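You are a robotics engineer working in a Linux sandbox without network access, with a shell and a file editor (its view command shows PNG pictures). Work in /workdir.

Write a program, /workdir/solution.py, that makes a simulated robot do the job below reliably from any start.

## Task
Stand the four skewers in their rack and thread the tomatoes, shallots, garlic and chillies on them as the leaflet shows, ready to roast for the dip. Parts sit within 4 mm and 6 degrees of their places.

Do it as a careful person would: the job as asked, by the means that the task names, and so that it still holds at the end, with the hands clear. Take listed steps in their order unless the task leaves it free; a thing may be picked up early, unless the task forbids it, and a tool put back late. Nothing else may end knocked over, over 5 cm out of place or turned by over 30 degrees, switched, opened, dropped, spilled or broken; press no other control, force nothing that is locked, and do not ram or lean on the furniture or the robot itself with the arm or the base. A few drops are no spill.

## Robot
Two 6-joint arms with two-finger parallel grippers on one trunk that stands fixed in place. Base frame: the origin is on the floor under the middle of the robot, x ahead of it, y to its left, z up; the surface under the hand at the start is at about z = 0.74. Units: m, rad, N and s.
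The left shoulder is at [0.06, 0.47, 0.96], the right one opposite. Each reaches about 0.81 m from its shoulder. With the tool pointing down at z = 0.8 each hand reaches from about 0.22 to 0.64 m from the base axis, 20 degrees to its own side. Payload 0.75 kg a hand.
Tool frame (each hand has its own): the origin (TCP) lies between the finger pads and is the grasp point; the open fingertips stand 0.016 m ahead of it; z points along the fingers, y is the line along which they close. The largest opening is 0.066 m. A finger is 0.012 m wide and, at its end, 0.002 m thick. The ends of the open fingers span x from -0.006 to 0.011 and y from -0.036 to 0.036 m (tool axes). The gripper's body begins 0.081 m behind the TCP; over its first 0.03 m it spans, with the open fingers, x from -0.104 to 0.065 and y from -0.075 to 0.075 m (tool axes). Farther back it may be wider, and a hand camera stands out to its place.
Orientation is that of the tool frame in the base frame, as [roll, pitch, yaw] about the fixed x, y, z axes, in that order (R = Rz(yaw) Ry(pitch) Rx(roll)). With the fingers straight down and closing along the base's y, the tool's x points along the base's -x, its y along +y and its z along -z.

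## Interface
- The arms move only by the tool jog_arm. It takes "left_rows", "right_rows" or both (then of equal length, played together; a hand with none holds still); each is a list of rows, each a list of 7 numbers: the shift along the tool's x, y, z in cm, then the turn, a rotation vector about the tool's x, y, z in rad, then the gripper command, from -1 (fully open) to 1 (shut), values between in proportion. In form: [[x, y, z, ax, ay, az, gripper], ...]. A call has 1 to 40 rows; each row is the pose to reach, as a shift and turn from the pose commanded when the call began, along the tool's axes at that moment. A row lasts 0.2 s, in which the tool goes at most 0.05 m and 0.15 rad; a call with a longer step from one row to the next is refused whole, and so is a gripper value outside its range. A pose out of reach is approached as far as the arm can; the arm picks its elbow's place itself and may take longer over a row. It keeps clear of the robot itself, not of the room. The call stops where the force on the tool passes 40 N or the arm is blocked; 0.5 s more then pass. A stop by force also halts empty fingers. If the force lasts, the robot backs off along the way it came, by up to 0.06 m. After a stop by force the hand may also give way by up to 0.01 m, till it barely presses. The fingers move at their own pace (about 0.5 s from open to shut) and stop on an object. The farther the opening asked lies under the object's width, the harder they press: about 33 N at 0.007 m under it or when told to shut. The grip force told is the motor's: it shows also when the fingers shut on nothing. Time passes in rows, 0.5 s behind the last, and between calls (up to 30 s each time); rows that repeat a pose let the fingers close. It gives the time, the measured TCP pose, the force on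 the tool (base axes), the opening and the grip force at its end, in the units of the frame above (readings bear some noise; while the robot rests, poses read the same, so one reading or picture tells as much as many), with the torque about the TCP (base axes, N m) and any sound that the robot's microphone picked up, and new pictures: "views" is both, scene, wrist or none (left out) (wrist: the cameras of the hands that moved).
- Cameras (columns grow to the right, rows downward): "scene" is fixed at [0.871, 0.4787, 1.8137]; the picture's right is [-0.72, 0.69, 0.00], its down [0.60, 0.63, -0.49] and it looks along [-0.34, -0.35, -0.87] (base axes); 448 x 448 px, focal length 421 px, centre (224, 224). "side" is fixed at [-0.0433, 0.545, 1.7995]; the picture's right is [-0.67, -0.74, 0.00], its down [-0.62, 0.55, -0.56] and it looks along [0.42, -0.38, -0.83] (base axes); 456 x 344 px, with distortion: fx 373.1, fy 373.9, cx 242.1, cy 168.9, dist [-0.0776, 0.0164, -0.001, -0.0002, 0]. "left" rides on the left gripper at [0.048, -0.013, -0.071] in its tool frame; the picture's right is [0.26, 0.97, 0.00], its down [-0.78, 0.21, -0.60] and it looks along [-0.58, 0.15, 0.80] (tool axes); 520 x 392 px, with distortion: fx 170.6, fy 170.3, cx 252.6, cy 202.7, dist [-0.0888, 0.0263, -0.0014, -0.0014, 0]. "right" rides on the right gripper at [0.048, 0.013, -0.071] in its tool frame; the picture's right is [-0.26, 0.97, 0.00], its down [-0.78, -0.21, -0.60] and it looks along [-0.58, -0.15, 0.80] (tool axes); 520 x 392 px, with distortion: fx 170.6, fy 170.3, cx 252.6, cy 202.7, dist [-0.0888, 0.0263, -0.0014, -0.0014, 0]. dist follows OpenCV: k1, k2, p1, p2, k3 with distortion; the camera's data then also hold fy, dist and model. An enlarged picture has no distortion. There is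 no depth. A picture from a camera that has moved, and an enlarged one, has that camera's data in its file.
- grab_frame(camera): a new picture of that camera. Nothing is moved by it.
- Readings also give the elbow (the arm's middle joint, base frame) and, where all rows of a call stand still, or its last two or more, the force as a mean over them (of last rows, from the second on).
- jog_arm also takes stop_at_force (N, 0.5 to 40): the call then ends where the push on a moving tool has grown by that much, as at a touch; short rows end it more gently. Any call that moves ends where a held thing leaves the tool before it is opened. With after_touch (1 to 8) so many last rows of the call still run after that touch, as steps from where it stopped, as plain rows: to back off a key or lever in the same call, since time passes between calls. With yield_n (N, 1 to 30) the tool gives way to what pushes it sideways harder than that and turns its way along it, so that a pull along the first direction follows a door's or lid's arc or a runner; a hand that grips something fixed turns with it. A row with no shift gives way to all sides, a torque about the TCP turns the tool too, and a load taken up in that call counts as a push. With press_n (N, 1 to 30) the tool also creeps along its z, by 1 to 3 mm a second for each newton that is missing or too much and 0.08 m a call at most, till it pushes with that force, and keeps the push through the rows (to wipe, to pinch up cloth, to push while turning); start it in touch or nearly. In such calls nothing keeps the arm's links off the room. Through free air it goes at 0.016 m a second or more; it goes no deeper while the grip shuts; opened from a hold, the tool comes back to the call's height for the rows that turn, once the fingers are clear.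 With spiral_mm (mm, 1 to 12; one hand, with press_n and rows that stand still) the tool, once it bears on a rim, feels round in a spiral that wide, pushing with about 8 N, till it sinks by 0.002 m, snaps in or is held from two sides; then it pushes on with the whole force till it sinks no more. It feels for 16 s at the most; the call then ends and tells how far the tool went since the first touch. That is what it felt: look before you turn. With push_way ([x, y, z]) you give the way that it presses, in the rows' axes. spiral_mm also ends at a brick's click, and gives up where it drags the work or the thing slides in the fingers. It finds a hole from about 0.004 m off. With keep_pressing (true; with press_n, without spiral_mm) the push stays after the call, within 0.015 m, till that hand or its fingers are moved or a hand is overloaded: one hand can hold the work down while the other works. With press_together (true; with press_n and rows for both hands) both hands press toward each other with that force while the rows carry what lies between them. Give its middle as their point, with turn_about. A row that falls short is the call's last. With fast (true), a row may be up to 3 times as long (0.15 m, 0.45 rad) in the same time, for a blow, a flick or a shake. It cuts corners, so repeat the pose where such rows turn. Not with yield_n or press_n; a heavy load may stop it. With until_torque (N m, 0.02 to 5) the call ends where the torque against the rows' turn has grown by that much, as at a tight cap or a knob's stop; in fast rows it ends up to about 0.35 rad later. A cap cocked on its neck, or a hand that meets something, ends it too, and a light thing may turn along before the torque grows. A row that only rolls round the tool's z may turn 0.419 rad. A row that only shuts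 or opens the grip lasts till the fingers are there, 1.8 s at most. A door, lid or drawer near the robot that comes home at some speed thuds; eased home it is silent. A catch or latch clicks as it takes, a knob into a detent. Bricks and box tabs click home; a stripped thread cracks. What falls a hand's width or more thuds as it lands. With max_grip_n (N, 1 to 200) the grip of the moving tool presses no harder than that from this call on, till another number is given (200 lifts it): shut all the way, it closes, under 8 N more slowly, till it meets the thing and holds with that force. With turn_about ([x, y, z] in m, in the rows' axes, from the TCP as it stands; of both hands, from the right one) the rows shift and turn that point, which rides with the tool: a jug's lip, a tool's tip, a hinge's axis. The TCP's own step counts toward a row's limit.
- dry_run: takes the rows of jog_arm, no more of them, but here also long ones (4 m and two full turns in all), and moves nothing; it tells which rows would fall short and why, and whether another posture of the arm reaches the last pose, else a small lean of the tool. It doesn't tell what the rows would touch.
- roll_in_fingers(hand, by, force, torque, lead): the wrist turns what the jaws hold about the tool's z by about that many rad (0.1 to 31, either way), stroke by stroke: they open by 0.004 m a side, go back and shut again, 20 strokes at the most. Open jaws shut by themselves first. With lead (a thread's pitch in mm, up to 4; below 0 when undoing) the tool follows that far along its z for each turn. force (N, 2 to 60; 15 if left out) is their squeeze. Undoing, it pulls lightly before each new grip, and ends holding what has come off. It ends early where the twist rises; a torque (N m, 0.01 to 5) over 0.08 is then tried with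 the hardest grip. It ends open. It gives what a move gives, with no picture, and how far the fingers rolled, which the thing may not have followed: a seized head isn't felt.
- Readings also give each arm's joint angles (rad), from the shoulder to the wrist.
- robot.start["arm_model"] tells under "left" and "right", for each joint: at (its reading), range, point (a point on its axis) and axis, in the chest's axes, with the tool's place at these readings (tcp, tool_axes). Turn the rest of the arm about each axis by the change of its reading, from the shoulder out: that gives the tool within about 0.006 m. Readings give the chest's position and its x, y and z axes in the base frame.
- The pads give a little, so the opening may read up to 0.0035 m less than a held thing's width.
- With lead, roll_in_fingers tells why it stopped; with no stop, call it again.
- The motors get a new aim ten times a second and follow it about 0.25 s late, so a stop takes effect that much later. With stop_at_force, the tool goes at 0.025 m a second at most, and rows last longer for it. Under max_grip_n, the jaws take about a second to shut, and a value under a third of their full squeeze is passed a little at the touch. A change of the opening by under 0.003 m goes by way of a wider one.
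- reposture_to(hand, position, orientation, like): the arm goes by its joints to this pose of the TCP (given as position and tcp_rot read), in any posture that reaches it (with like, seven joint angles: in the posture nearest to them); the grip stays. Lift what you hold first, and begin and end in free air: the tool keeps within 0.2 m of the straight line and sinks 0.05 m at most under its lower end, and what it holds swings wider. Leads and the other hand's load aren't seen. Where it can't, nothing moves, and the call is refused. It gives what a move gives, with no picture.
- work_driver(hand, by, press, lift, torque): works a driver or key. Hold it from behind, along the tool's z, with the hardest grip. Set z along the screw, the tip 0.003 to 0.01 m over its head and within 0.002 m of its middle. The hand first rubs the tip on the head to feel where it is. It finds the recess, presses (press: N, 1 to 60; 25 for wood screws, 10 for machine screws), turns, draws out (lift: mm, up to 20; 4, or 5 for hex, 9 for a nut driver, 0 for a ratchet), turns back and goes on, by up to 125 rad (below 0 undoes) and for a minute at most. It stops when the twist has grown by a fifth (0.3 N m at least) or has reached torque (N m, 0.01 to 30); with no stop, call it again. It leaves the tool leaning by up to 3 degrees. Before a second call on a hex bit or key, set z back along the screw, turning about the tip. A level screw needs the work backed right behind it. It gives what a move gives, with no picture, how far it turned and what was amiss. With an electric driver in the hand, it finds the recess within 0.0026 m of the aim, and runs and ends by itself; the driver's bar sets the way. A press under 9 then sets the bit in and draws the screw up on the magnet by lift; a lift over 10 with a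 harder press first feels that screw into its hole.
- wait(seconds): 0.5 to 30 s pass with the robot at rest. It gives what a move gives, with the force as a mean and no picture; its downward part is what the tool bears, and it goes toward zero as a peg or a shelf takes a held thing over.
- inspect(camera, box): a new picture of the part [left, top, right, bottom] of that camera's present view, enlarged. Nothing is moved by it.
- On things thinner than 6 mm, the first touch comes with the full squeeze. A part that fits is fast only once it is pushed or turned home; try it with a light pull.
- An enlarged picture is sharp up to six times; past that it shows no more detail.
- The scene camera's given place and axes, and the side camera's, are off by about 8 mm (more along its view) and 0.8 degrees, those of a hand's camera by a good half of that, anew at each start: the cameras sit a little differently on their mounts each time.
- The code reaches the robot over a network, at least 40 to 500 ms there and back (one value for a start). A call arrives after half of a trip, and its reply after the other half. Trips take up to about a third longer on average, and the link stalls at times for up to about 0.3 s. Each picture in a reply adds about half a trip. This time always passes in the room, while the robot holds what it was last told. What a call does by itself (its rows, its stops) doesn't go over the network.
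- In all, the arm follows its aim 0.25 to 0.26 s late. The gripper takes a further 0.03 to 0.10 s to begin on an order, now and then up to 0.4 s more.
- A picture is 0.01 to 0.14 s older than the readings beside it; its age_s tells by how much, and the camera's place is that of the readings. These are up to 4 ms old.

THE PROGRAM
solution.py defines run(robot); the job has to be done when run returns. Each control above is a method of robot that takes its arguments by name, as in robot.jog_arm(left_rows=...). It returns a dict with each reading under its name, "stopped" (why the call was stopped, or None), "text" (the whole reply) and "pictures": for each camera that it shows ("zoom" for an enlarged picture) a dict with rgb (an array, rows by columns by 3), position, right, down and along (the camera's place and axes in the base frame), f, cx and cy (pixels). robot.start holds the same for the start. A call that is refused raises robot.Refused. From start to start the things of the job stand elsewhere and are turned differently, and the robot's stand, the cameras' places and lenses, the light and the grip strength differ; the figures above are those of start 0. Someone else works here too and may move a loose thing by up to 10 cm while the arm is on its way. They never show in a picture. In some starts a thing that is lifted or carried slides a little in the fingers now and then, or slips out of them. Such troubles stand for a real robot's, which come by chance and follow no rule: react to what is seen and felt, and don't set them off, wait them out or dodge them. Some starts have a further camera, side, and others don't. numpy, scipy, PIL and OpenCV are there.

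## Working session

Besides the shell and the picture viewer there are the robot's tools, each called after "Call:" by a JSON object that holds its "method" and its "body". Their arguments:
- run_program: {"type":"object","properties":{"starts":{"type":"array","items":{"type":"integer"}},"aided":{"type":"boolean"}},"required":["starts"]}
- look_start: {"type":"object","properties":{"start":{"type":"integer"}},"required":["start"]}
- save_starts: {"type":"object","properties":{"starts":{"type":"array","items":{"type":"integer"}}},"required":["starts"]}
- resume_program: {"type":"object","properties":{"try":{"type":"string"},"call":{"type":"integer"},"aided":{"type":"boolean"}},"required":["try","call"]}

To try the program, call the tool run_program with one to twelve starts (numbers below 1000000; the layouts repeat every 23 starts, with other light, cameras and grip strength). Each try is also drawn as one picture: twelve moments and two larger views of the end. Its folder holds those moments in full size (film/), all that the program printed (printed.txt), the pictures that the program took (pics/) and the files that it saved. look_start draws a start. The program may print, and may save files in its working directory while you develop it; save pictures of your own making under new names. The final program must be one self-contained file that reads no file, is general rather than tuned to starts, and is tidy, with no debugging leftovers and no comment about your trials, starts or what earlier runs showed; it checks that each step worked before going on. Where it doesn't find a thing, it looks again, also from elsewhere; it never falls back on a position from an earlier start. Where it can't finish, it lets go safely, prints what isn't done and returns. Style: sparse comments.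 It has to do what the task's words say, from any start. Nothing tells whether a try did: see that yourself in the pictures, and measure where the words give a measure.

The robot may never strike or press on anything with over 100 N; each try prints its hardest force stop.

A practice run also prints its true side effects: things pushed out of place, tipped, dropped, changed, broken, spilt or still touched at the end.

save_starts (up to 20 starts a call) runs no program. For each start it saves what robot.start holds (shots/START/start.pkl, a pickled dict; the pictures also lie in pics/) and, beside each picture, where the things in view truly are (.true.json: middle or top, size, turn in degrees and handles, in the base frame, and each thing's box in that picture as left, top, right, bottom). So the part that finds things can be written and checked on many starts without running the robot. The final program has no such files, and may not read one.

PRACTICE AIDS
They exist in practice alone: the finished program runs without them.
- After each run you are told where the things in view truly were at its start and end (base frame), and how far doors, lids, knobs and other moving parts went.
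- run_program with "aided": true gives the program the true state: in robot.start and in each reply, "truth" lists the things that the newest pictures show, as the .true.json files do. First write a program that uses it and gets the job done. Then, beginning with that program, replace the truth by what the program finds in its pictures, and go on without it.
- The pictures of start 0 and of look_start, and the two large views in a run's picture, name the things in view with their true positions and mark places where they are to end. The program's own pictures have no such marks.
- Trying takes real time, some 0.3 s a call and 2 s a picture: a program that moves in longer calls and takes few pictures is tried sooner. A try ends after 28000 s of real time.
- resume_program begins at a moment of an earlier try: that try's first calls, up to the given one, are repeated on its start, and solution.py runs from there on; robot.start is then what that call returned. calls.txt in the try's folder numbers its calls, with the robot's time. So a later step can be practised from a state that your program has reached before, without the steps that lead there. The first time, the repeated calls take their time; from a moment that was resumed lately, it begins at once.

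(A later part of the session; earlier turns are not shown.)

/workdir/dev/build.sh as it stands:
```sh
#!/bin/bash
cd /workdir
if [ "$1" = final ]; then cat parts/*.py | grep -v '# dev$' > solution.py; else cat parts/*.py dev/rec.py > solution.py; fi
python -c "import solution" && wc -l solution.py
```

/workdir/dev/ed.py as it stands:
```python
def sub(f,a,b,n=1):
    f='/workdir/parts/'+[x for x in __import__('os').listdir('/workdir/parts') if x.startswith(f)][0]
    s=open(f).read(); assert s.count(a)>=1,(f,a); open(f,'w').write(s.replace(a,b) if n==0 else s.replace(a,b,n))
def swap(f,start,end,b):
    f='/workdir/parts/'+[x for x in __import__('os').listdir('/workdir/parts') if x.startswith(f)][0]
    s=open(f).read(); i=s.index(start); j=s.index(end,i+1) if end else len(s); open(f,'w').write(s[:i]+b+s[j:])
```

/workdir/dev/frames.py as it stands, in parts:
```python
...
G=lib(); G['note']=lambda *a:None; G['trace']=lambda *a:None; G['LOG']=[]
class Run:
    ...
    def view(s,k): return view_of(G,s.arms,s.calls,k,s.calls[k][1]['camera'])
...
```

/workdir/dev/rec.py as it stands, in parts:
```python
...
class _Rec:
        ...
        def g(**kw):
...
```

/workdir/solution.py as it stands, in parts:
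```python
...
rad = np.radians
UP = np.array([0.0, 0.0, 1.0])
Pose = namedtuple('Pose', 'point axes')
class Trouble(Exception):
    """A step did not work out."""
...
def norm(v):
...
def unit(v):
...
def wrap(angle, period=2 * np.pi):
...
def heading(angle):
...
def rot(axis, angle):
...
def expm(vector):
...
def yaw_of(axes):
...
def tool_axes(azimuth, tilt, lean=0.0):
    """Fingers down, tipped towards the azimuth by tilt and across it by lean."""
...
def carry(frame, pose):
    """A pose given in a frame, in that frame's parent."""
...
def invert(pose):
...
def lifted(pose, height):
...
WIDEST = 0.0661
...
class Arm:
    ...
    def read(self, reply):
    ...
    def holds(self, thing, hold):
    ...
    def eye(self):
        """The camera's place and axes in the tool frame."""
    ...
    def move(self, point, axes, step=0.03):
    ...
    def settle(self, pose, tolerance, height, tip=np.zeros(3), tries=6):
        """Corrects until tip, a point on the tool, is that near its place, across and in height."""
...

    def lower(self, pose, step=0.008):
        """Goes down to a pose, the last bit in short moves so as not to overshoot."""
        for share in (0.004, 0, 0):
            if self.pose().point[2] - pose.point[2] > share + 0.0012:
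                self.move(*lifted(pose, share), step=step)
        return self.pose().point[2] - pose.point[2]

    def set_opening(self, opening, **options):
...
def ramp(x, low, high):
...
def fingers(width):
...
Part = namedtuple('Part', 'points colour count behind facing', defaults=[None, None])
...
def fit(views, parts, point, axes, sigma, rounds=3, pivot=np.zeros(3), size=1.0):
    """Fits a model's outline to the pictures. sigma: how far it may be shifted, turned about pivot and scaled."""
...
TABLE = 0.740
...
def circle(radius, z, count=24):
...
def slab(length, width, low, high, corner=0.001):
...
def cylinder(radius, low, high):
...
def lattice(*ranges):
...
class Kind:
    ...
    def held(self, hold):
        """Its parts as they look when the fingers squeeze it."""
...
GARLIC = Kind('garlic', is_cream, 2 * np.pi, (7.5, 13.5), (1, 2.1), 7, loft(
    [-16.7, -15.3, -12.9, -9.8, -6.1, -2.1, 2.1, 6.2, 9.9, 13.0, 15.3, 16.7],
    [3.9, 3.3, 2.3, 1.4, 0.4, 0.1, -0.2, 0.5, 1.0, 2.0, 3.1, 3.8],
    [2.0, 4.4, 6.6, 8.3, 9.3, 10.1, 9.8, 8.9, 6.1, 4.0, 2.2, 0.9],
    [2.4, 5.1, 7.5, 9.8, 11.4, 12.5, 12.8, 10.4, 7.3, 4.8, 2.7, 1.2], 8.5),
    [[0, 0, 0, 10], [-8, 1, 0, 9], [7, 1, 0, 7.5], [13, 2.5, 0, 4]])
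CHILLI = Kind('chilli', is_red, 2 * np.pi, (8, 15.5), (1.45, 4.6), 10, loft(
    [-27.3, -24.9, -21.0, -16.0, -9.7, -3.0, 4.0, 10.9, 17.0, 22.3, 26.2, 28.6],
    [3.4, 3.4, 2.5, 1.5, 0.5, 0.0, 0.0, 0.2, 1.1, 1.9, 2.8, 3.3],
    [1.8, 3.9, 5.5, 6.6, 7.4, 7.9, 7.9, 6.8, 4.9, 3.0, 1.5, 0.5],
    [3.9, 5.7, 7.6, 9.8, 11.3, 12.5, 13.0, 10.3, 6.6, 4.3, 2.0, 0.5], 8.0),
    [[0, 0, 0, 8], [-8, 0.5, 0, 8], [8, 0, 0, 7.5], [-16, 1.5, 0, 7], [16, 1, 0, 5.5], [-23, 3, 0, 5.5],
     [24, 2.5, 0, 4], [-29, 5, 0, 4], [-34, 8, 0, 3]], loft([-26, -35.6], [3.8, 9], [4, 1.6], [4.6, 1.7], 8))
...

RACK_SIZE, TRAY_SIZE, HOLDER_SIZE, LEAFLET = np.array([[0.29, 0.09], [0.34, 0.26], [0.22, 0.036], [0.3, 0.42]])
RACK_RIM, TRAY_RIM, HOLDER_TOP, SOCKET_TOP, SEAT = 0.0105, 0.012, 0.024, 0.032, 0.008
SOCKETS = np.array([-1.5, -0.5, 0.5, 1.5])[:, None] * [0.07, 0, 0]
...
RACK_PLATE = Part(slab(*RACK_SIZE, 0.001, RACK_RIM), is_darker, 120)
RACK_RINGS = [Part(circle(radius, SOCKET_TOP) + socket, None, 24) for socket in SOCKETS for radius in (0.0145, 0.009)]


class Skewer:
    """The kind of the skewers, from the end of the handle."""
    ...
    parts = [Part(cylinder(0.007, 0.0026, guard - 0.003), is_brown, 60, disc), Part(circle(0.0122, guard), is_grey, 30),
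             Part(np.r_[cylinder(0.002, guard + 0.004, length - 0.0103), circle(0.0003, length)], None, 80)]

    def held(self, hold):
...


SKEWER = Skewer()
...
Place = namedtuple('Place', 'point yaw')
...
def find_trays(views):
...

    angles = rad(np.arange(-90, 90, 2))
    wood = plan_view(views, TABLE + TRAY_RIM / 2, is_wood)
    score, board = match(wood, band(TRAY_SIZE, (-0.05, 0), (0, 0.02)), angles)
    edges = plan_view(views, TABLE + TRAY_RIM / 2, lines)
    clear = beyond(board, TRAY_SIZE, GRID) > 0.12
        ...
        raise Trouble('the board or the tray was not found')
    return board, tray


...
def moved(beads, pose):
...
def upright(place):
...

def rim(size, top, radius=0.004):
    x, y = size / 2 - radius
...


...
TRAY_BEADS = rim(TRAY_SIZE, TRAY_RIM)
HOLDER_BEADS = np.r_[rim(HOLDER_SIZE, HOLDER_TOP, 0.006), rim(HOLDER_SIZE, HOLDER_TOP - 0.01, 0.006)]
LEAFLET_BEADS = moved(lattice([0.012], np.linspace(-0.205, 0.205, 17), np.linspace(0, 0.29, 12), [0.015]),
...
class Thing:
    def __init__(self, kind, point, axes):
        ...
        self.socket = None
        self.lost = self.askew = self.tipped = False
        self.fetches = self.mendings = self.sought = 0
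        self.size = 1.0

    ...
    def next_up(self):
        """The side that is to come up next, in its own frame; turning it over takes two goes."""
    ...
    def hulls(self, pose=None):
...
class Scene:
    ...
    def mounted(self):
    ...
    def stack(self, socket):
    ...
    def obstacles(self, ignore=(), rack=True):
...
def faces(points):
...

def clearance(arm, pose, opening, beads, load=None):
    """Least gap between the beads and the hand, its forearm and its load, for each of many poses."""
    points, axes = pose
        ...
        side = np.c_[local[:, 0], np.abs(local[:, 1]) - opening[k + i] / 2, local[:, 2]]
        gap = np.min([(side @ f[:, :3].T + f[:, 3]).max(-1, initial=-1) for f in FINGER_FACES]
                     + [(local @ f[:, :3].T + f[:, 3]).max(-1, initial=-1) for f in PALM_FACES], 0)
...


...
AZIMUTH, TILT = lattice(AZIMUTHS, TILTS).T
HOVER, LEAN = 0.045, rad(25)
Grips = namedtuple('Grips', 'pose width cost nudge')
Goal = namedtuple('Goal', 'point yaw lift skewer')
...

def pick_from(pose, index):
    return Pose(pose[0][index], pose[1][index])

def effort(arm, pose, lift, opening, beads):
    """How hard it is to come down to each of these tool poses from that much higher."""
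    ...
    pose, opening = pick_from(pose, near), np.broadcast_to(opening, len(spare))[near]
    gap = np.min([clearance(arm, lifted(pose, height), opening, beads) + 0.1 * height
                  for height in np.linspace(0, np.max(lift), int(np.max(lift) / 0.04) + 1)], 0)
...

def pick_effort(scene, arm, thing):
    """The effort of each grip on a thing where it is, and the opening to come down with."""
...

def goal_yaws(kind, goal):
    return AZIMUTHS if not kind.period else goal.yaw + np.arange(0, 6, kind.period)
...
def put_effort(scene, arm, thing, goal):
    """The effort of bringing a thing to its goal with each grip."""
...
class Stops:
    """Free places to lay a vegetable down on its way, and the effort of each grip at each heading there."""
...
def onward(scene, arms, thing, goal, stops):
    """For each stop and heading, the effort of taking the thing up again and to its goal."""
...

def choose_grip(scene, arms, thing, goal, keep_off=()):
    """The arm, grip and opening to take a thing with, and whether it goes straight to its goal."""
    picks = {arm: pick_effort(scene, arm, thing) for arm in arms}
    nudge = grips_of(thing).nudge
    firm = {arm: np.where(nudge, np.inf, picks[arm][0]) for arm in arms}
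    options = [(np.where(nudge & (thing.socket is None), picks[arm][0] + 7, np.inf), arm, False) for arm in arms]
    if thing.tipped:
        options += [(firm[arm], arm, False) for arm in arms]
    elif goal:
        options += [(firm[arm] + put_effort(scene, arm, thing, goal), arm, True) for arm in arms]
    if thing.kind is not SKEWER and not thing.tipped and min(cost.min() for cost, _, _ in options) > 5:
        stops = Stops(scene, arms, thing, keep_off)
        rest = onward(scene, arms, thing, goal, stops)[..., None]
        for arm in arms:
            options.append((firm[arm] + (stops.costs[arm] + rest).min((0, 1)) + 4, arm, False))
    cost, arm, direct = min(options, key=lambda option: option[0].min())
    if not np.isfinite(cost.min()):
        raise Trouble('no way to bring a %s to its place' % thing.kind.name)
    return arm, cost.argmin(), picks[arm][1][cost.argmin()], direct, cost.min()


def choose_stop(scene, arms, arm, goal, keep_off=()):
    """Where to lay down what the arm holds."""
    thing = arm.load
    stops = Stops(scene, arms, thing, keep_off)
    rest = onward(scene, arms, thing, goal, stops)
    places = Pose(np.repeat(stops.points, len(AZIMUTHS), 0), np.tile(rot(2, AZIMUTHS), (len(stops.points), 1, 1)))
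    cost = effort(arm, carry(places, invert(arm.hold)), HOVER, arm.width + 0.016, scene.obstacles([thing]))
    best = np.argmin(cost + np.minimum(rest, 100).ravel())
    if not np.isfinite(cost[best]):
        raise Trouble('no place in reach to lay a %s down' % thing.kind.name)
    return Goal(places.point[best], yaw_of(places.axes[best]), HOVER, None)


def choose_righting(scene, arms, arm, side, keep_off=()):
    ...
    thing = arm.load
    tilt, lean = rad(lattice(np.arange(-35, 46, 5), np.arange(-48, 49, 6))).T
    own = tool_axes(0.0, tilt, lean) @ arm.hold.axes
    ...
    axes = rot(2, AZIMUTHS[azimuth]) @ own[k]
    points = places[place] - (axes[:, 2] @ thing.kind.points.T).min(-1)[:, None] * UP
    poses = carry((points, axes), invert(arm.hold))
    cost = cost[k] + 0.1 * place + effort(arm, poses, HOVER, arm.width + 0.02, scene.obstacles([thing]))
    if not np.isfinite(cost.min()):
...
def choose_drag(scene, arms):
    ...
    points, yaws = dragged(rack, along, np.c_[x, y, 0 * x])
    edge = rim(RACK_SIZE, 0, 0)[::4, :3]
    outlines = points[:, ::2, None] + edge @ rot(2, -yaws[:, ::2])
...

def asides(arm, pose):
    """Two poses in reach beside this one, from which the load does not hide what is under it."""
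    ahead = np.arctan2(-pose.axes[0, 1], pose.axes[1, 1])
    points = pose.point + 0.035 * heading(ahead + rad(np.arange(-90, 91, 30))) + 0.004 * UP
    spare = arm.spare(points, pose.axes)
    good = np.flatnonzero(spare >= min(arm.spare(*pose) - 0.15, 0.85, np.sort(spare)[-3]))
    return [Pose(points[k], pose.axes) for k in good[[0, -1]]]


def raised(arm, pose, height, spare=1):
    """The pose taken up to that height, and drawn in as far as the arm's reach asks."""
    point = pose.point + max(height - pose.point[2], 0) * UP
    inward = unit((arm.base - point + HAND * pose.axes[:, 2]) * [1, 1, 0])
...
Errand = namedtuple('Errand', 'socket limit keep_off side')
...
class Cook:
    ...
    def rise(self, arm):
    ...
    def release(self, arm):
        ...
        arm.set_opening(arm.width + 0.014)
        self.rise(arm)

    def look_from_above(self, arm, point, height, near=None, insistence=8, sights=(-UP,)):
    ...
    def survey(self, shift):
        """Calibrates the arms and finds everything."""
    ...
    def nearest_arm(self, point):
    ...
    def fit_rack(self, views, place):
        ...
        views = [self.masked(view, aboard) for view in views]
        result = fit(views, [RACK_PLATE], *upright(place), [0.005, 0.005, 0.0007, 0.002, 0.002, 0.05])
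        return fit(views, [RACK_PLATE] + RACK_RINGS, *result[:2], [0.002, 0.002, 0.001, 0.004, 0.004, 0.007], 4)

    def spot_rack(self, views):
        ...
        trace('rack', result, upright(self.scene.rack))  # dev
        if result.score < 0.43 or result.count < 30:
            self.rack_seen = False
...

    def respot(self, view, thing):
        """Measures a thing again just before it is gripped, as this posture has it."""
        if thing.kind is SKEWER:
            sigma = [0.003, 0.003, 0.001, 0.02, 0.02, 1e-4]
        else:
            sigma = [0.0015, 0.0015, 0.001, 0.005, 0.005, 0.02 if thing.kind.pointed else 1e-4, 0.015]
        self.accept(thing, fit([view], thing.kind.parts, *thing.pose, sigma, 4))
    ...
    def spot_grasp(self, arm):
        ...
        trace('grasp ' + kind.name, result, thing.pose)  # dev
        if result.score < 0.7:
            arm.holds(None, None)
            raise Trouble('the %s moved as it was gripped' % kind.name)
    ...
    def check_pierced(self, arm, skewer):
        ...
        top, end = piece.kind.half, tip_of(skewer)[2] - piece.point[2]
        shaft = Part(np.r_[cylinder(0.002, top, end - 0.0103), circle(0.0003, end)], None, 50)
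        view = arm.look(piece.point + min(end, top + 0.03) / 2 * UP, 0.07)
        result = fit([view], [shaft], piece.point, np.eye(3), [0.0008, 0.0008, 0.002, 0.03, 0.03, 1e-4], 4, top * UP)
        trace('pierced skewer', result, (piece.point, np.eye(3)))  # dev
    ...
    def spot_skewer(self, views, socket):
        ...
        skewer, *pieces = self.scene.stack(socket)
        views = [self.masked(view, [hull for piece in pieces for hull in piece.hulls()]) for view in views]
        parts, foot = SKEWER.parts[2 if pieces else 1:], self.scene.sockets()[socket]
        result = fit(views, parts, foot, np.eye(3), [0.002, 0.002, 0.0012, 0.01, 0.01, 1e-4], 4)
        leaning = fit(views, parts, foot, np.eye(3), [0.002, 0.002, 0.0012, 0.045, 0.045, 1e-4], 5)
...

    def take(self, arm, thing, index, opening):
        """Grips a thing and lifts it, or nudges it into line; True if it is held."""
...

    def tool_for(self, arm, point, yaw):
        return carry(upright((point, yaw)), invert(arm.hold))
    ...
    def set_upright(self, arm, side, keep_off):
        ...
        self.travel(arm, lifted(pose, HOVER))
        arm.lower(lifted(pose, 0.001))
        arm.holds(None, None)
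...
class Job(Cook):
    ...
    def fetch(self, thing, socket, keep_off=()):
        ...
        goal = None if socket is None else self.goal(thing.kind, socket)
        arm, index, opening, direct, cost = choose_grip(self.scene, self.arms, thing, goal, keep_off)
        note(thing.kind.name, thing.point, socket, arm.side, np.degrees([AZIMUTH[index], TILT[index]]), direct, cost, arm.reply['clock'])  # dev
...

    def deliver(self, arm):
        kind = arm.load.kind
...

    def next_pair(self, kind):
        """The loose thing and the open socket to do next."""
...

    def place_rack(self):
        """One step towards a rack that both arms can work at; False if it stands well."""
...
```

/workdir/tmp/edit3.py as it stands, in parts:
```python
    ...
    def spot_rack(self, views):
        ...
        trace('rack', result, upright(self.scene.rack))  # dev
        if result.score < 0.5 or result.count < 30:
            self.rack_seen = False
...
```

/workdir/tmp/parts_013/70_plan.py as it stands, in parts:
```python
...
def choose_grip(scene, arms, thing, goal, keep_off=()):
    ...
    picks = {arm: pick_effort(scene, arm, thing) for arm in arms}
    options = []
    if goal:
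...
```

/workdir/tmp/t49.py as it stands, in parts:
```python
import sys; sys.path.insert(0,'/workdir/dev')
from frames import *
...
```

```bash
cd /workdir && cat > tmp/edit6.py <<'E'
import sys; sys.path.insert(0,'/workdir/dev')
from ed import *
# models
swap('41',"    [1.8, 3.9, 5.5, 6.6","    [[0, 0, 0, 8], [-8","""    [1.8, 4.2, 5.7, 6.8, 7.6, 7.9, 7.9, 6.8, 4.8, 2.7, 1.5, 0.5],
    [3.5, 5.6, 7.0, 8.9, 11.9, 12.9, 12.8, 11.0, 5.8, 4.1, 2.3, 0.8], 7.4),
""")
sub('42',"RACK_RIM, TRAY_RIM, HOLDER_TOP, SOCKET_TOP, SEAT = 0.0105, 0.012, 0.024, 0.032, 0.008","RIM, HOLDER_TOP, SOCKET_TOP, SEAT = 0.012, 0.024, 0.0315, 0.008")
sub('42',"[[0.29, 0.09],","[[0.29, 0.0905],")
sub('42',"(0.0145, 0.009)]","(0.0142, 0.0098)]\nBOARD = Part(slab(*TRAY_SIZE, 0.001, RIM, 0.024), is_wood, 120)")
for f in ('42','55','60'):
    sub(f,'RACK_RIM','RIM',0)
for f in ('55','60'): sub(f,'TRAY_RIM','RIM',0)
sub('55',"""    angles = rad(np.arange(-90, 90, 2))
    wood""","""    angles = rad(np.arange(-90, 90))
    wood""")
sub('55',"(0, 0.02)), angles)\n    edges","(0, 0.02)), angles[::2])\n    edges")
sub('55',"""    return board, tray
""","""    point, axes = fit(views, [BOARD], board.point, rot(2, board.yaw), [0.003, 0.003, 0.0005, 0.001, 0.001, 0.02])[:2]
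    return Place(np.r_[point[:2], TABLE], yaw_of(axes)), tray
""")
swap('60',"def rim(size","HOLDER_BEADS",'''def rim(size, top, radius=0.003, thickness=0.0035):
    x, y = (size - thickness) / 2
    xs, ys = (np.linspace(-k, k, int(k / 0.005)) for k in (x, y))
    return np.r_[lattice(xs, [-y, y], [top - radius], [radius]), lattice([-x, x], ys, [top - radius], [radius])]


RACK_BEADS = np.r_[rim(RACK_SIZE, RIM), lattice(SOCKETS[:, 0], [0], [0.012, 0.022], [0.015])]
TRAY_BEADS = rim(TRAY_SIZE, RIM)
''')
sub('60',"np.r_[rim(HOLDER_SIZE, HOLDER_TOP, 0.006), rim(HOLDER_SIZE, HOLDER_TOP - 0.01, 0.006)]","np.concatenate([rim(HOLDER_SIZE, top, 0.006, 0.012) for top in (HOLDER_TOP, HOLDER_TOP - 0.01)])")
sub('70',"rim(RACK_SIZE, 0, 0)[::4, :3]","rim(RACK_SIZE, 0, 0, 0)[::4, :3]")
sub('60',"""        self.lost = self.askew = self.tipped = False
        self.fetches = self.mendings = self.sought = 0
        self.size = 1.0""","""        self.lost = self.askew = self.tipped = self.hemmed = False
        self.fetches = self.mendings = self.sought = 0
        self.size, self.pinch = 1.0, TABLE + RIM + 0.0016""")
sub('60','''def clearance(arm, pose, opening, beads, load=None):
    """Least gap between the beads and the hand, its forearm and its load, for each of many poses."""''','''def clearance(arm, pose, opening, beads, load=None, shutting=False):
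    """Least gap between the beads and the hand, its forearm and its load, for each of many poses."""''')
sub('60',"""        gap = np.min([(side @ f""","""        if shutting:
            side[:, 1] = np.maximum(side[:, 1], 0)
        gap = np.min([(side @ f""")
# grips
swap('70',"Grips = namedtuple","def pick_from",'''Grips = namedtuple('Grips', 'pose width cost nudge high')
Grip = namedtuple('Grip', 'cost arm pose widest opening nudge high direct')
Goal = namedtuple('Goal', 'point yaw lift skewer')


def grips_of(thing, high=False):
    """Tool poses in a thing's own frame, the width that each grips, how poor a grip it is, and whether it
    is only fit to nudge the thing into line with the fingers. High grips stay above any rim beside it."""
    kind = thing.kind
    axes = tool_axes(AZIMUTH, TILT)
    height = kind.grip
    depth = min(kind.half - 0.0025, 0.009) / (np.cos(TILT) + np.abs(np.sin(TILT)))
    if high:
        height, depth = max(thing.pinch - thing.point[2], 0), 0 * depth
    elif thing.tipped and kind.pointed:
        depth = 0.4 * depth
    pad = np.c_[0.003 + np.sign(TILT) * np.maximum(0.006 - depth, 0), 0 * depth, 0.016 - depth]
    point = height * UP - (axes @ pad[..., None])[..., 0]
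    along, across = kind.points @ heading(AZIMUTH).T, kind.points @ heading(AZIMUTH + np.pi / 2).T
    width = 2 * (np.abs(across) * (np.abs(along) < 0.013)).max(0)
    askew = np.abs(wrap(AZIMUTH, np.pi))
    cost = np.where(kind.pointed & (askew > rad(55)), np.inf, kind.fussy * np.sin(2 * askew) ** 2)
    if kind is SKEWER:
        cost += 0.6 * (TILT / rad(40)) ** 2 + 4 * ramp(TILT, rad(20), 0)
    else:
        cost += 1.5 * (TILT / rad(40)) ** 2 + 3 * ramp(TILT, rad(36), rad(50))
    grips = Grips(Pose(point, axes), width, cost, kind.pointed & (askew > rad(15)), high)
    return leaning_grips(thing, grips) if thing.tipped else grips


def leaning_grips(thing, grips):
    """Grips on a tipped vegetable: leaning towards the side that is to come up, or square to its flat faces."""
    own, side = thing.pose.axes, thing.next_up()
    lean = np.arccos(own[2] @ side)
    lean = np.clip(wrap(lean, np.pi / 2) if thing.kind.pointed else lean, -LEAN, LEAN) * (not grips.high)
    frame = expm(unit(np.cross(UP, own @ side)) * lean) @ rot(2, np.arctan2(own[1, 0], own[0, 0]))
    point, axes = carry((np.zeros(3), frame), grips.pose)
    corners = np.repeat(lattice([-0.003, 0.009], [-1, 1], [0.016])[None], len(TILT), 0)
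    corners[..., 1] *= grips.width[:, None] / 2 + 0.006
    sunk = (thing.kind.points @ own[2]).min() - point[:, 2] - (corners * axes[:, None, 2]).sum(-1).min(-1)
    point = point + axes[..., 2] * (np.maximum(sunk, 0) / np.minimum(axes[:, 2, 2], -0.3))[:, None]
    pose = carry((np.zeros(3), own.T), (point, axes))
    return grips._replace(pose=pose, cost=0.5 * grips.cost + 300 * np.maximum(sunk, 0))


''')
sub('70',"def effort(arm, pose, lift, opening, beads):","def effort(arm, pose, lift, opening, beads, shutting=False):")
sub('70',"opening, beads) + 0.1 * height","opening, beads, None, shutting) + 0.1 * height")
swap('70',"def pick_effort","def goal_yaws",'''def pick_effort(scene, arm, thing, grips):
    """The effort of each grip on a thing where it is, and the opening to come down with."""
    beads = scene.obstacles([thing] + (scene.stack(thing.socket) if thing.socket is not None else []))
    if grips.high:
        beads = beads[beads[:, 2] + beads[:, 3] > TABLE + RIM + 0.0045]
    pose = carry(thing.pose, grips.pose)
    margins = np.array([0.018, 0.008])[int(thing.tipped and not thing.kind.pointed):]
    costs = [effort(arm, pose, HOVER, grips.width + margin, beads, True) + 0.008 / margin for margin in margins]
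    return np.min(costs, 0) + grips.cost, grips.width + margins[np.argmin(costs, 0)]


''')
swap('70',"def choose_grip","def choose_stop",'''def choose_grip(scene, arms, thing, goal, keep_off=()):
    """The best grip on a thing: one that takes it straight to its goal, or to a stop, or that nudges it."""
    kind, loose = thing.kind, thing.socket is None
    options, stops, plain = [], None, grips_of(thing)

    def offer(cost, nudge=False, direct=False):
        k = cost.argmin()
        widest = (grips.width.min() if kind.pointed and not nudge else grips.width[k]) + 0.0015
        options.append(Grip(cost[k], arm, pick_from(grips.pose, k), widest, openings[k], nudge, grips.high, direct))

    ways = [plain] + ([grips_of(thing, True)] if kind.pointed and loose else [])
    picks = [(grips, arm, *pick_effort(scene, arm, thing, grips)) for grips in ways for arm in arms]
    for _, _, cost, _ in picks[:len(arms)]:
        cost += 12 * thing.hemmed
    for grips, arm, cost, openings in picks:
        firm = np.where(grips.nudge, np.inf, cost)
        offer(np.where(grips.nudge & loose, cost + 7 + 4 * grips.high, np.inf), nudge=True)
        if thing.tipped:
            offer(firm + 4 * grips.high)
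        elif goal and not grips.high:
            offer(firm + put_effort(scene, arm, thing, goal), direct=True)
    if kind is not SKEWER and not thing.tipped and min(grip.cost for grip in options) > 5:
        stops = Stops(scene, arms, thing, keep_off)
        rest = onward(scene, arms, thing, goal, stops)[..., None]
        for grips, arm, cost, openings in picks:
            offer(np.where(grips.nudge, np.inf, cost) + (stops.costs[arm] + rest).min((0, 1)) + 4 + 2 * grips.high)
    best = min(options, key=lambda grip: grip.cost)
    if not np.isfinite(best.cost):
        raise Trouble('no way to bring a %s to its place' % kind.name)
    return best


''')
sub('70',"options, stops, plain = [], None, grips_of(thing)","options = []")
sub('70',"ways = [plain] + ([grips_of(thing, True)] if kind.pointed and loose else [])","ways = [grips_of(thing, high) for high in {False, kind.pointed and loose}]")
sub('70',"""    picks = [(grips, arm, *pick_effort(scene, arm, thing, grips)) for grips in ways for arm in arms]
    for _, _, cost, _ in picks[:len(arms)]:
        cost += 12 * thing.hemmed
    for grips, arm, cost, openings in picks:
""","""    picks = [(grips, arm, *pick_effort(scene, arm, thing, grips)) for grips in ways for arm in arms]
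    for grips, arm, cost, openings in picks:
        cost += 12 * (thing.hemmed and kind.pointed and not grips.high)
""")
sub('70',"np.arange(-48, 49, 6)","np.arange(-54, 55, 6)")
sub('70',"""    points = places[place] - (axes[:, 2] @ thing.kind.points.T).min(-1)[:, None] * UP""","""    lowest = np.r_[thing.kind.points, moved(np.concatenate(fingers(arm.width)[::2]), invert(arm.hold))]
    points = places[place] - (axes[:, 2] @ lowest.T).min(-1)[:, None] * UP""")
sub('70',"effort(arm, poses, HOVER, arm.width + 0.02, scene","effort(arm, poses, HOVER, arm.width + 0.01, scene")
swap('70',"def asides","def raised",'''def asides(arm, pose):
    """Two poses in reach beside this one, from which the load does not hide what is under it."""
    ahead = np.arctan2(-pose.axes[0, 1], pose.axes[1, 1])
    radius, turn = lattice([0.035, 0.024], rad(np.arange(-90, 91, 30))).T
    points = pose.point + radius[:, None] * heading(ahead + turn) + 0.004 * UP
    spare = arm.spare(points, pose.axes)
    good = points[spare >= min(max(arm.spare(*pose) - 0.15, 0.1), 0.85, np.sort(spare)[-2])]
    pair = np.unravel_index(norm(good - good[:, None]).argmax(), (len(good), len(good)))
    return [Pose(good[k], pose.axes) for k in pair]


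''')
# job
sub('80',"""        result = fit(views, [RACK_PLATE], *upright(place), [0.005, 0.005, 0.0007, 0.002, 0.002, 0.05])
        return fit(views, [RACK_PLATE] + RACK_RINGS, *result[:2], [0.002, 0.002, 0.001, 0.004, 0.004, 0.007], 4)
""","""        parts, fits = [RACK_PLATE] + RACK_RINGS, []
        for first, sigma in (([RACK_PLATE], [0.005, 0.005, 0.0007, 0.002, 0.002, 0.05]),
                             (parts, [0.004, 0.004, 0.003, 0.002, 0.002, 0.02])):
            if not fits or fits[0].score < 0.78:
                rough = fit(views, first, *upright(place), sigma)
                fits.append(fit(views, parts, *rough[:2], [0.002, 0.002, 0.001, 0.004, 0.004, 0.007], 4))
        return max(fits, key=lambda f: f.score)
""")
sub('80',"if result.score < 0.43 or result.count < 30:","if result.score < 0.5 or result.count < 30:")
sub('80',"""        if result.score < 0.7:
            arm.holds(None, None)""","""        if result.score < (0.5 if thing.tipped else 0.65):
            arm.holds(None, None)""")
sub('80',"""        views = [self.masked(view, [hull for piece in pieces for hull in piece.hulls()]) for view in views]
        parts, foot = SKEWER.parts[2 if pieces else 1:], self.scene.sockets()[socket]
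""","""        views = [self.masked(view, []) for view in views]
        covered = SKEWER.guard + sum(2 * piece.kind.half for piece in pieces)
        parts = [shaft(covered + 0.002, SKEWER.length)] if pieces else SKEWER.parts[1:]
        foot = self.scene.sockets()[socket]
""")
sub('80',"""        shaft = Part(np.r_[cylinder(0.002, top, end - 0.0103), circle(0.0003, end)], None, 50)
""","")
sub('80',"""        result = fit([view], [shaft], piece.point, np.eye(3), [0.0008, 0.0008, 0.002, 0.03, 0.03, 1e-4], 4, top * UP)""","""        sigma = [0.0008, 0.0008, 0.002, 0.03, 0.03, 1e-4]
        result = fit([view], [shaft(top, end)], piece.point, np.eye(3), sigma, 4, top * UP)""")
sub('42',"class Skewer:",'''def shaft(low, tip):
    return Part(np.r_[cylinder(0.002, low, tip - 0.0103), circle(0.0003, tip)], None, 64)


class Skewer:''')
sub('42',"Part(np.r_[cylinder(0.002, guard + 0.004, length - 0.0103), circle(0.0003, length)], None, 80)]","shaft(guard + 0.004, length)]")
sub('80',"""    def respot(self, view, thing):
        \"\"\"Measures a thing again just before it is gripped, as this posture has it.\"\"\"
        if thing.kind is SKEWER:
""","""    def respot(self, view, thing):
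        \"\"\"Measures a thing again just before it is gripped, as this posture has it.\"\"\"
        if thing.kind is SKEWER:
            if thing.socket is not None:
                return self.spot_skewer([view], thing.socket)
""")
swap('80',"    def take(self","    def tool_for",'''    def take(self, thing, grip):
        """Grips a thing and lifts it, or nudges it into line; True if it is held."""
        kind, arm = thing.kind, grip.arm
        if not self.approach(arm, thing, grip.pose, grip.opening):
            return False
        pose = carry(thing.pose, grip.pose)
        arm.opening = min(grip.opening, WIDEST)
        arm.move(*lifted(pose, kind.half + 0.015))
        arm.settle(lifted(pose, kind.half + 0.015), 0.0015, 0.006, tries=3)
        left = arm.lower(pose, 0.0006 if grip.high else 0.0012)
        if left > 0.004:
            thing.hemmed = True
            raise Trouble('the fingers did not get down to the ' + kind.name)
        arm.set_opening(0, max_grip_n=kind.squeeze)
        note('  shut', left * 1000, arm.width * 1000, grip.widest * 1000, (arm.pose().point - pose.point) * 1000)  # dev
        if arm.width > grip.widest:
            thing.hemmed = True
            thing.pinch += 0.001 * grip.high
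            raise Trouble('the fingers caught something beside the ' + kind.name)
        if arm.width < kind.thinnest:
            thing.pinch -= 0.001 * grip.high
            raise Trouble('the fingers missed the ' + kind.name)
        if grip.nudge:
            askew = np.arctan2(*cross_heading(pose, thing.pose))
            thing.pose = Pose(thing.point, rot(2, wrap(askew, np.pi)) @ thing.pose.axes)
            self.release(arm)
            return False
        point, axes = carry(invert(arm.pose()), thing.pose)
        arm.holds(thing, Pose(point - [0, (point + kind.grip * axes[:, 2])[1], 0], axes))
        if kind is not SKEWER:
            self.spot_grasp(arm)
        if thing.socket is None or kind is SKEWER:
            self.rise(arm)
            thing.socket, thing.hemmed = None, False
        else:
            arm.move(*lifted(arm.pose(), 0.004))
        return True

''')
sub('80',"""            askew = np.arctan2(*cross_heading(pose, thing.pose))
""","""            askew = np.arctan2(*pose.axes[1::-1, 1]) - np.arctan2(*thing.pose.axes[1::-1, 0]) - np.pi / 2
""")
sub('20','''    def lower(self, pose, step=0.008):''','''    def lower(self, pose, tolerance=0.0012):''')
sub('20',"> share + 0.0012:\n                self.move(*lifted(pose, share), step=step)","> share + tolerance:\n                self.move(*lifted(pose, share), step=0.008)")
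swap('80',"        arm.lower(lifted(pose, 0.001))","        self.rise(arm)\n        self.look_from_above(arm, thing.point",'''        arm.lower(lifted(pose, 0.0005))
        arm.holds(None, None)
        falling = np.cross(thing.pose.axes @ side, UP)
        thing.pose = Pose(thing.point, expm(falling) @ thing.pose.axes)
        # The lower finger stays on the table as the hand opens; the upper one draws the top over.
        start, width, away = arm.pose().point, arm.width, np.cross(falling, UP)
        steps = [(0.0036, 0), (0.0036, 0.012), (0.009, 0.022)] if thing.kind.pointed else [(0.008, 0)]
        for wider, back in steps:
            arm.opening = width + wider
            arm.move(start + back * away + wider / 2 * abs(pose.axes[2, 1]) * UP, pose.axes, step=0.003)
        arm.opening = min(width + 0.02, WIDEST)
        arm.move(arm.pose().point - 0.025 * pose.axes[:, 2] + 0.01 * away + 0.003 * UP, pose.axes, step=0.005)
''')
swap('80',"        arm, index, opening, direct, cost = choose_grip","    def deliver",'''        grip = choose_grip(self.scene, self.arms, thing, goal, keep_off)
        note(thing.kind.name, thing.point, socket, grip.arm.side, np.degrees(np.arccos(-(thing.pose.axes @ grip.pose.axes)[2, 2])), *[k for k in ('nudge', 'high', 'direct') if getattr(grip, k)], grip.cost, grip.arm.reply['clock'])  # dev
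        self.errand = Errand(socket, grip.cost + 6 if grip.direct else 0, keep_off, thing.next_up())
        if self.take(thing, grip) and thing.socket is not None:
            yaw = yaw_of(thing.pose.axes)
            turn = wrap(goal.yaw - yaw, thing.kind.period or 1e-9)
            if grip.direct and abs(turn) < rad(30):
                return self.seat(grip.arm, socket, yaw + turn)
            self.rise(grip.arm)
            thing.socket = None

''')
swap('80',"    def next_pair","    def place_rack",'''    def pair_costs(self, things, sockets):
        """The effort of taking each thing up, and of taking it straight to each socket."""
        scene, kind = self.scene, things[0].kind
        picks = np.array([[pick_effort(scene, arm, t, grips_of(t))[0] for arm in self.arms] for t in things])
        puts = np.array([[put_effort(scene, arm, things[0], self.goal(kind, k)) for arm in self.arms] for k in sockets])
        return picks.min((1, 2)), (picks[:, None] + puts).min((2, 3))

    def next_skewer(self):
        """The sockets far from the holder come first; a skewer may be handed on to them from a nearer one."""
        scene = self.scene
        far = norm(scene.sockets() - scene.holder.point)
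        sockets = sorted(self.open_sockets(SKEWER), key=lambda k: -far[k])
        things = self.candidates(SKEWER) + [t for t in scene.mounted() if len(scene.stack(t.socket)) == 1]
        costs = self.pair_costs(things, sockets)[1] + 3 * np.arange(len(sockets))
        for row, thing in zip(costs, things):
            if thing.socket is not None:
                row += np.where(far[sockets] > far[thing.socket], 3, np.inf)
        row, column = np.unravel_index(costs.argmin(), costs.shape)
        return things[row], sockets[column]

    def next_pair(self, kind):
        """The loose thing and the open socket to do next."""
        if kind is SKEWER:
            return self.next_skewer()
        sockets, things = self.open_sockets(kind), self.candidates(kind)
        if any(t.tipped for t in things):
            return next(t for t in things if t.tipped), sockets[0]
        picks, direct = self.pair_costs(things, sockets)
        costs = np.minimum(direct, np.minimum(picks, 99)[:, None] + 6)
        rows, columns = linear_sum_assignment(costs)
        best = costs[rows, columns].argmin()
        return things[rows[best]], sockets[columns[best]]

''')
E
python3 tmp/edit6.py && dev/build.sh && python3 -c "
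import ast;ast.parse(open('solution.py').read())" && grep -n "lower(\|RACK_RIM\|TRAY_RIM\|pick_effort" parts/*.py | cut -c1-140; cat tmp/t10.py | head -30; ls tmp/cache* 
```

```text
2304 solution.py
parts/20_arm.py:174:    def lower(self, pose, tolerance=0.0012):
parts/70_plan.py:69:def pick_effort(scene, arm, thing, grips):
parts/70_plan.py:160:    picks = [(grips, arm, *pick_effort(scene, arm, thing, grips)) for grips in ways for arm in arms]
parts/80_job.py:415:        left = arm.lower(pose, 0.0006 if grip.high else 0.0012)
parts/80_job.py:455:        arm.lower(self.tool_for(arm, goal.point + doubt * UP, goal.yaw))
parts/80_job.py:463:        arm.lower(lifted(pose, 0.0005))
parts/80_job.py:519:        left = arm.lower(self.tool_for(arm, foot, yaw))
parts/80_job.py:555:        left = arm.lower(pose)
parts/80_job.py:573:        arm.lower(pose)
parts/80_job.py:639:        picks = np.array([[pick_effort(scene, arm, t, grips_of(t))[0] for arm in self.arms] for t in things])
import sys,time; sys.path.insert(0,'tmp'); from cache import *
from numpy import degrees as deg
G['note']=lambda *a:None
for s in STARTS:
    calls,log,arms,T,views,things=cached(s); A=list(arms.values()); sc=Scene(views)
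    sc.things+=[Thing(k,p,rot(2,yaw_of(ax))) for k,p,ax in things]
    t0=time.time(); print(s,'rack',np.round(sc.rack.point[:2],2),round(deg(sc.rack.yaw)),end=' ')
    for n in range(8):
        d=choose_drag(sc,A)
        if not d: break
        if d.blocking:
            t=d.blocking[0]; arm,g,op,direct,c=choose_grip(sc,A,t,None,d.way); arm.load=t; arm.hold=invert(pick_from(grips_of(t.kind).pose,g)); arm.width=grips_of(t.kind).width[g]
            st=choose_stop(sc,A,arm,None,d.way); t.pose=Pose(st.point,rot(2,st.yaw)); print('clr',t.kind.name,end=' ')
        else: sc.rack=d.way[-1]; print('drag',d.arm.side[0],np.round(d.grip.point[0],2),round(deg(np.arccos(-d.grip.axes[2,2]))),'->',np.round(sc.rack.point[:2],2),round(deg(sc.rack.yaw)),'%.1f'%d.cost,end=' ')
    print('eff %.1f'%rack_efforts(A,sc.rack.point[None],np.array([sc.rack.yaw]))[0],'%.0fs'%(time.time()-t0)); out=[]
    so=sc.sockets(); order=np.argsort(-norm(so-A[1].base)); sk=[t for t in sc.things if t.kind is SKEWER]; sk.sort(key=lambda t:-t.point[1])
    for i,t in zip(order,sk):
        arm,g,op,direct,c=choose_grip(sc,A,t,Goal(so[i],0,HOVER,None)); t.socket=i; t.pose=Pose(so[i],np.eye(3)); out.append('%s%d:%.0f'%(arm.side[0],round(deg(TILT[g])),c))
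    z=so[0,2]+SKEWER.guard
    for kind in KINDS:
        out.append('| '+kind.name[0])
        for i,t in zip(order,[t for t in sc.things if t.kind is kind]):
            skw=sc.stack(i)[0]; goal=Goal(so[i]*[1,1,0]+(z+kind.half)*UP,sc.rack.yaw+rad(70),so[0,2]+SKEWER.length+0.012-z,skw)
            for n in range(3):
                try: arm,g,op,direct,c=choose_grip(sc,A,t,goal)
                except Trouble as e: out.append('FAIL%s'%np.round(t.point,2)); break
                out.append('%s%d:%.0f%s'%(arm.side[0],round(deg(TILT[g])),c,'' if direct else '>'))
                if direct: break
                arm.load=t; arm.hold=invert(pick_from(grips_of(t.kind).pose,g)); arm.width=grips_of(t.kind).width[g]
                st=choose_stop(sc,A,arm,goal); t.pose=Pose(st.point,rot(2,st.yaw))
tmp/cache.py
```

```bash
cd /workdir && cat > tmp/edit7.py <<'E'
import sys; sys.path.insert(0,'/workdir/dev')
from ed import *
sub('60',"self.size, self.pinch = 1.0, TABLE + RIM + 0.0016","self.size, self.pinch = 1.0, 0.0")
sub('70',"height, depth = max(thing.pinch - thing.point[2], 0), 0 * depth","height, depth = max(TABLE + RIM + 0.0008 - thing.point[2], 0.002) + thing.pinch, 0 * depth")
sub('70',"""    margins = np.array([0.018, 0.008])[int(thing.tipped and not thing.kind.pointed):]
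""","""    margins = np.array([0.005] if grips.high else [0.008] if thing.tipped else [0.018, 0.008])
""")
sub('80',"[1] + 3 * np.arange(len(sockets))","[1] + 4 * np.arange(len(sockets))")
sub('80',"far[thing.socket], 3, np.inf)","far[thing.socket], 4, np.inf)")
E
python3 tmp/edit7.py && dev/build.sh && cat > tmp/t50.py <<'E'
import sys; sys.path.insert(0,'/workdir/dev')
from frames import *
import glob,time
globals().update({k:G[k] for k in ('Scene','Thing','choose_grip','KINDS','SKEWER','Goal','HOVER','Trouble','Pose','rot','yaw_of','UPRIGHT','pick_effort','grips_of','moved','TRAY_BEADS','upright','norm')})
K={k.name:k for k in (*KINDS,SKEWER)}
for d in sys.argv[1:]:
    r=Run(d); ks=[k for k,c in enumerate(r.calls) if c[0]=='grab_frame'][:29]; vs=[r.view(k) for k in ks]
    sc=Scene(vs); A=list(r.arms.values())
    sc.things=[Thing(K[n],*p) for n,p in r.cal[2] if n in('garlic','chilli','skewer')]
    out=[]
    for t in sc.loose(*KINDS):
        t.pose=Pose(t.point,rot(2,yaw_of(t.pose.axes)))
        gap=abs(sc.over_trays(t.point)+0.0017)
        if gap<0.04:
            c=[min(pick_effort(sc,a,t,grips_of(t,h))[0][~grips_of(t).nudge].min() for a in A) for h in (False,True)]
            try: g=choose_grip(sc,A,t,None); s='%s%s%s %.0f'%(g.arm.side[0],'N'*g.nudge,'H'*g.high,g.cost)
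            except Trouble: s='NOWAY'
            out.append('%s %.0f%s (%.0f/%.0f) %s'%(t.kind.name[0],gap*1000,'io'[int(sc.over_trays(t.point)>0)],*c,s))
    print(d[4:],round(np.degrees(sc.tray.yaw)),' | '.join(out))
E
python3 tmp/t50.py 019_start{2,3,6,7,8,9} > tmp/o1 2>&1 & python3 tmp/t50.py 019_start{10,11,12,13,15,16} > tmp/o2 2>&1; wait; cat tmp/o1 tmp/o2
```

```text
2304 solution.py
start2 2 g 28o (2/2) l 6 | g 21o (18/2) lH 8 | g 24o (1/2) l 5
start3 0 c 38i (0/2) r 4 | c 28i (2/3) r 6 | c 16i (8/2) rH 8 | g 34o (1/2) l 5
start6 0 g 11o (18/2) lH 8 | c 33o (1/2) r 5
start7 0 c 24o (3/2) l 7 | g 23o (13/2) lH 8 | c 40i (32/34) r 37
start8 0 c 32i (1/2) r 5 | g 33o (1/2) l 5 | c 10o (18/2) rH 8
start9 0 c 24o (2/2) r 6 | g 30o (2/2) l 6
start10 0 c 13o (18/2) rH 8 | g 26o (inf/inf) lN 23 | g 34o (0/2) l 4
start11 1 c 31i (15/16) rN 16
start12 0 c 39i (0/2) r 4 | c 29i (1/2) r 5
start13 0 c 30i (1/2) r 5 | c 33i (20/21) rN 13 | g 8i (19/2) lH 8
start15 1 g 10i (18/2) lH 8
start16 0 c 18i (16/2) rH 8 | g 22i (7/2) lH 8
```

```bash
cd /workdir && cat > dev/exp2.py <<'E'

_next = Thing.next_up
Thing.next_up = lambda s: getattr(s, 'forced', None) if getattr(s, 'forced', None) is not None else _next(s)
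def _exp(self):
    self.survey(np.zeros(3))
    sc = self.scene
    out = []
    def mishap(e):
        note('TROUBLE', e); out.append('T'); self.back_off()
        if self.active.load: self.release(self.active)
    for t in sc.loose(GARLIC, CHILLI):
        if abs(sc.over_trays(t.point) + 0.0017) > 0.03: continue
        try:
            if not choose_grip(sc, self.arms, t, None).high: continue
        except Trouble: continue
        out.append('| rim ' + t.kind.name[0])
        for step in range(6):
            try:
                if t.lost:
                    self.search(t)
                    if t.lost: break
                self.fetch(t, None); out.append('.')
                if self.active.load:
                    self.deliver(self.active)
                    self.look_from_above(self.active, t.point, t.point[2] + 0.07); self.spot(self.active, t)
                    out.append('tipped' if t.tipped else 'moved')
                    break
            except Trouble as e: mishap(e)
    for n, kind in enumerate((CHILLI, GARLIC)):
        things = sorted(sc.loose(kind), key=lambda t: min(norm(t.point - a.base) for a in self.arms))
        t = things[0]
        plan = [[0, 1.0 - 2 * (int(self.arms[0].reply['clock'] * 10) % 2), 0]]
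        out.append('| ' + kind.name[0])
        for step in range(7):
            try:
                if t.lost:
                    self.search(t)
                    if t.lost: break
                t.forced = None
                arm = self.nearest_arm(t.point)
                if step == 0:
                    self.look_from_above(arm, t.point, t.point[2] + 0.07); self.spot(arm, t)
                if plan and (t.pose.axes[2] @ plan[0] > 0.7 or step > 3): plan.pop(0)
                if plan and abs(t.pose.axes[2] @ plan[0]) < 0.7:
                    t.forced = np.array(plan[0]); t.tipped = True
                elif not t.tipped: break
                before, want = t.pose.axes[2].copy(), t.next_up()
                self.fetch(t, None)
                if self.active.load:
                    self.deliver(self.active)
                    ok = 'OK' if t.pose.axes[2] @ want > 0.9 else 'NO'
                    note('RESULT', kind.name, before.round(1), 'want', want, 'got', t.pose.axes[2].round(1), ok)
                    out.append(('up' if want[2] else 'side') + ok)
            except Trouble as e: mishap(e)
        t.forced = None
    print(' '.join(out))
Job.run = _exp
E
cat parts/*.py dev/rec.py dev/exp2.py > solution.py
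```

```text
(no output)
```

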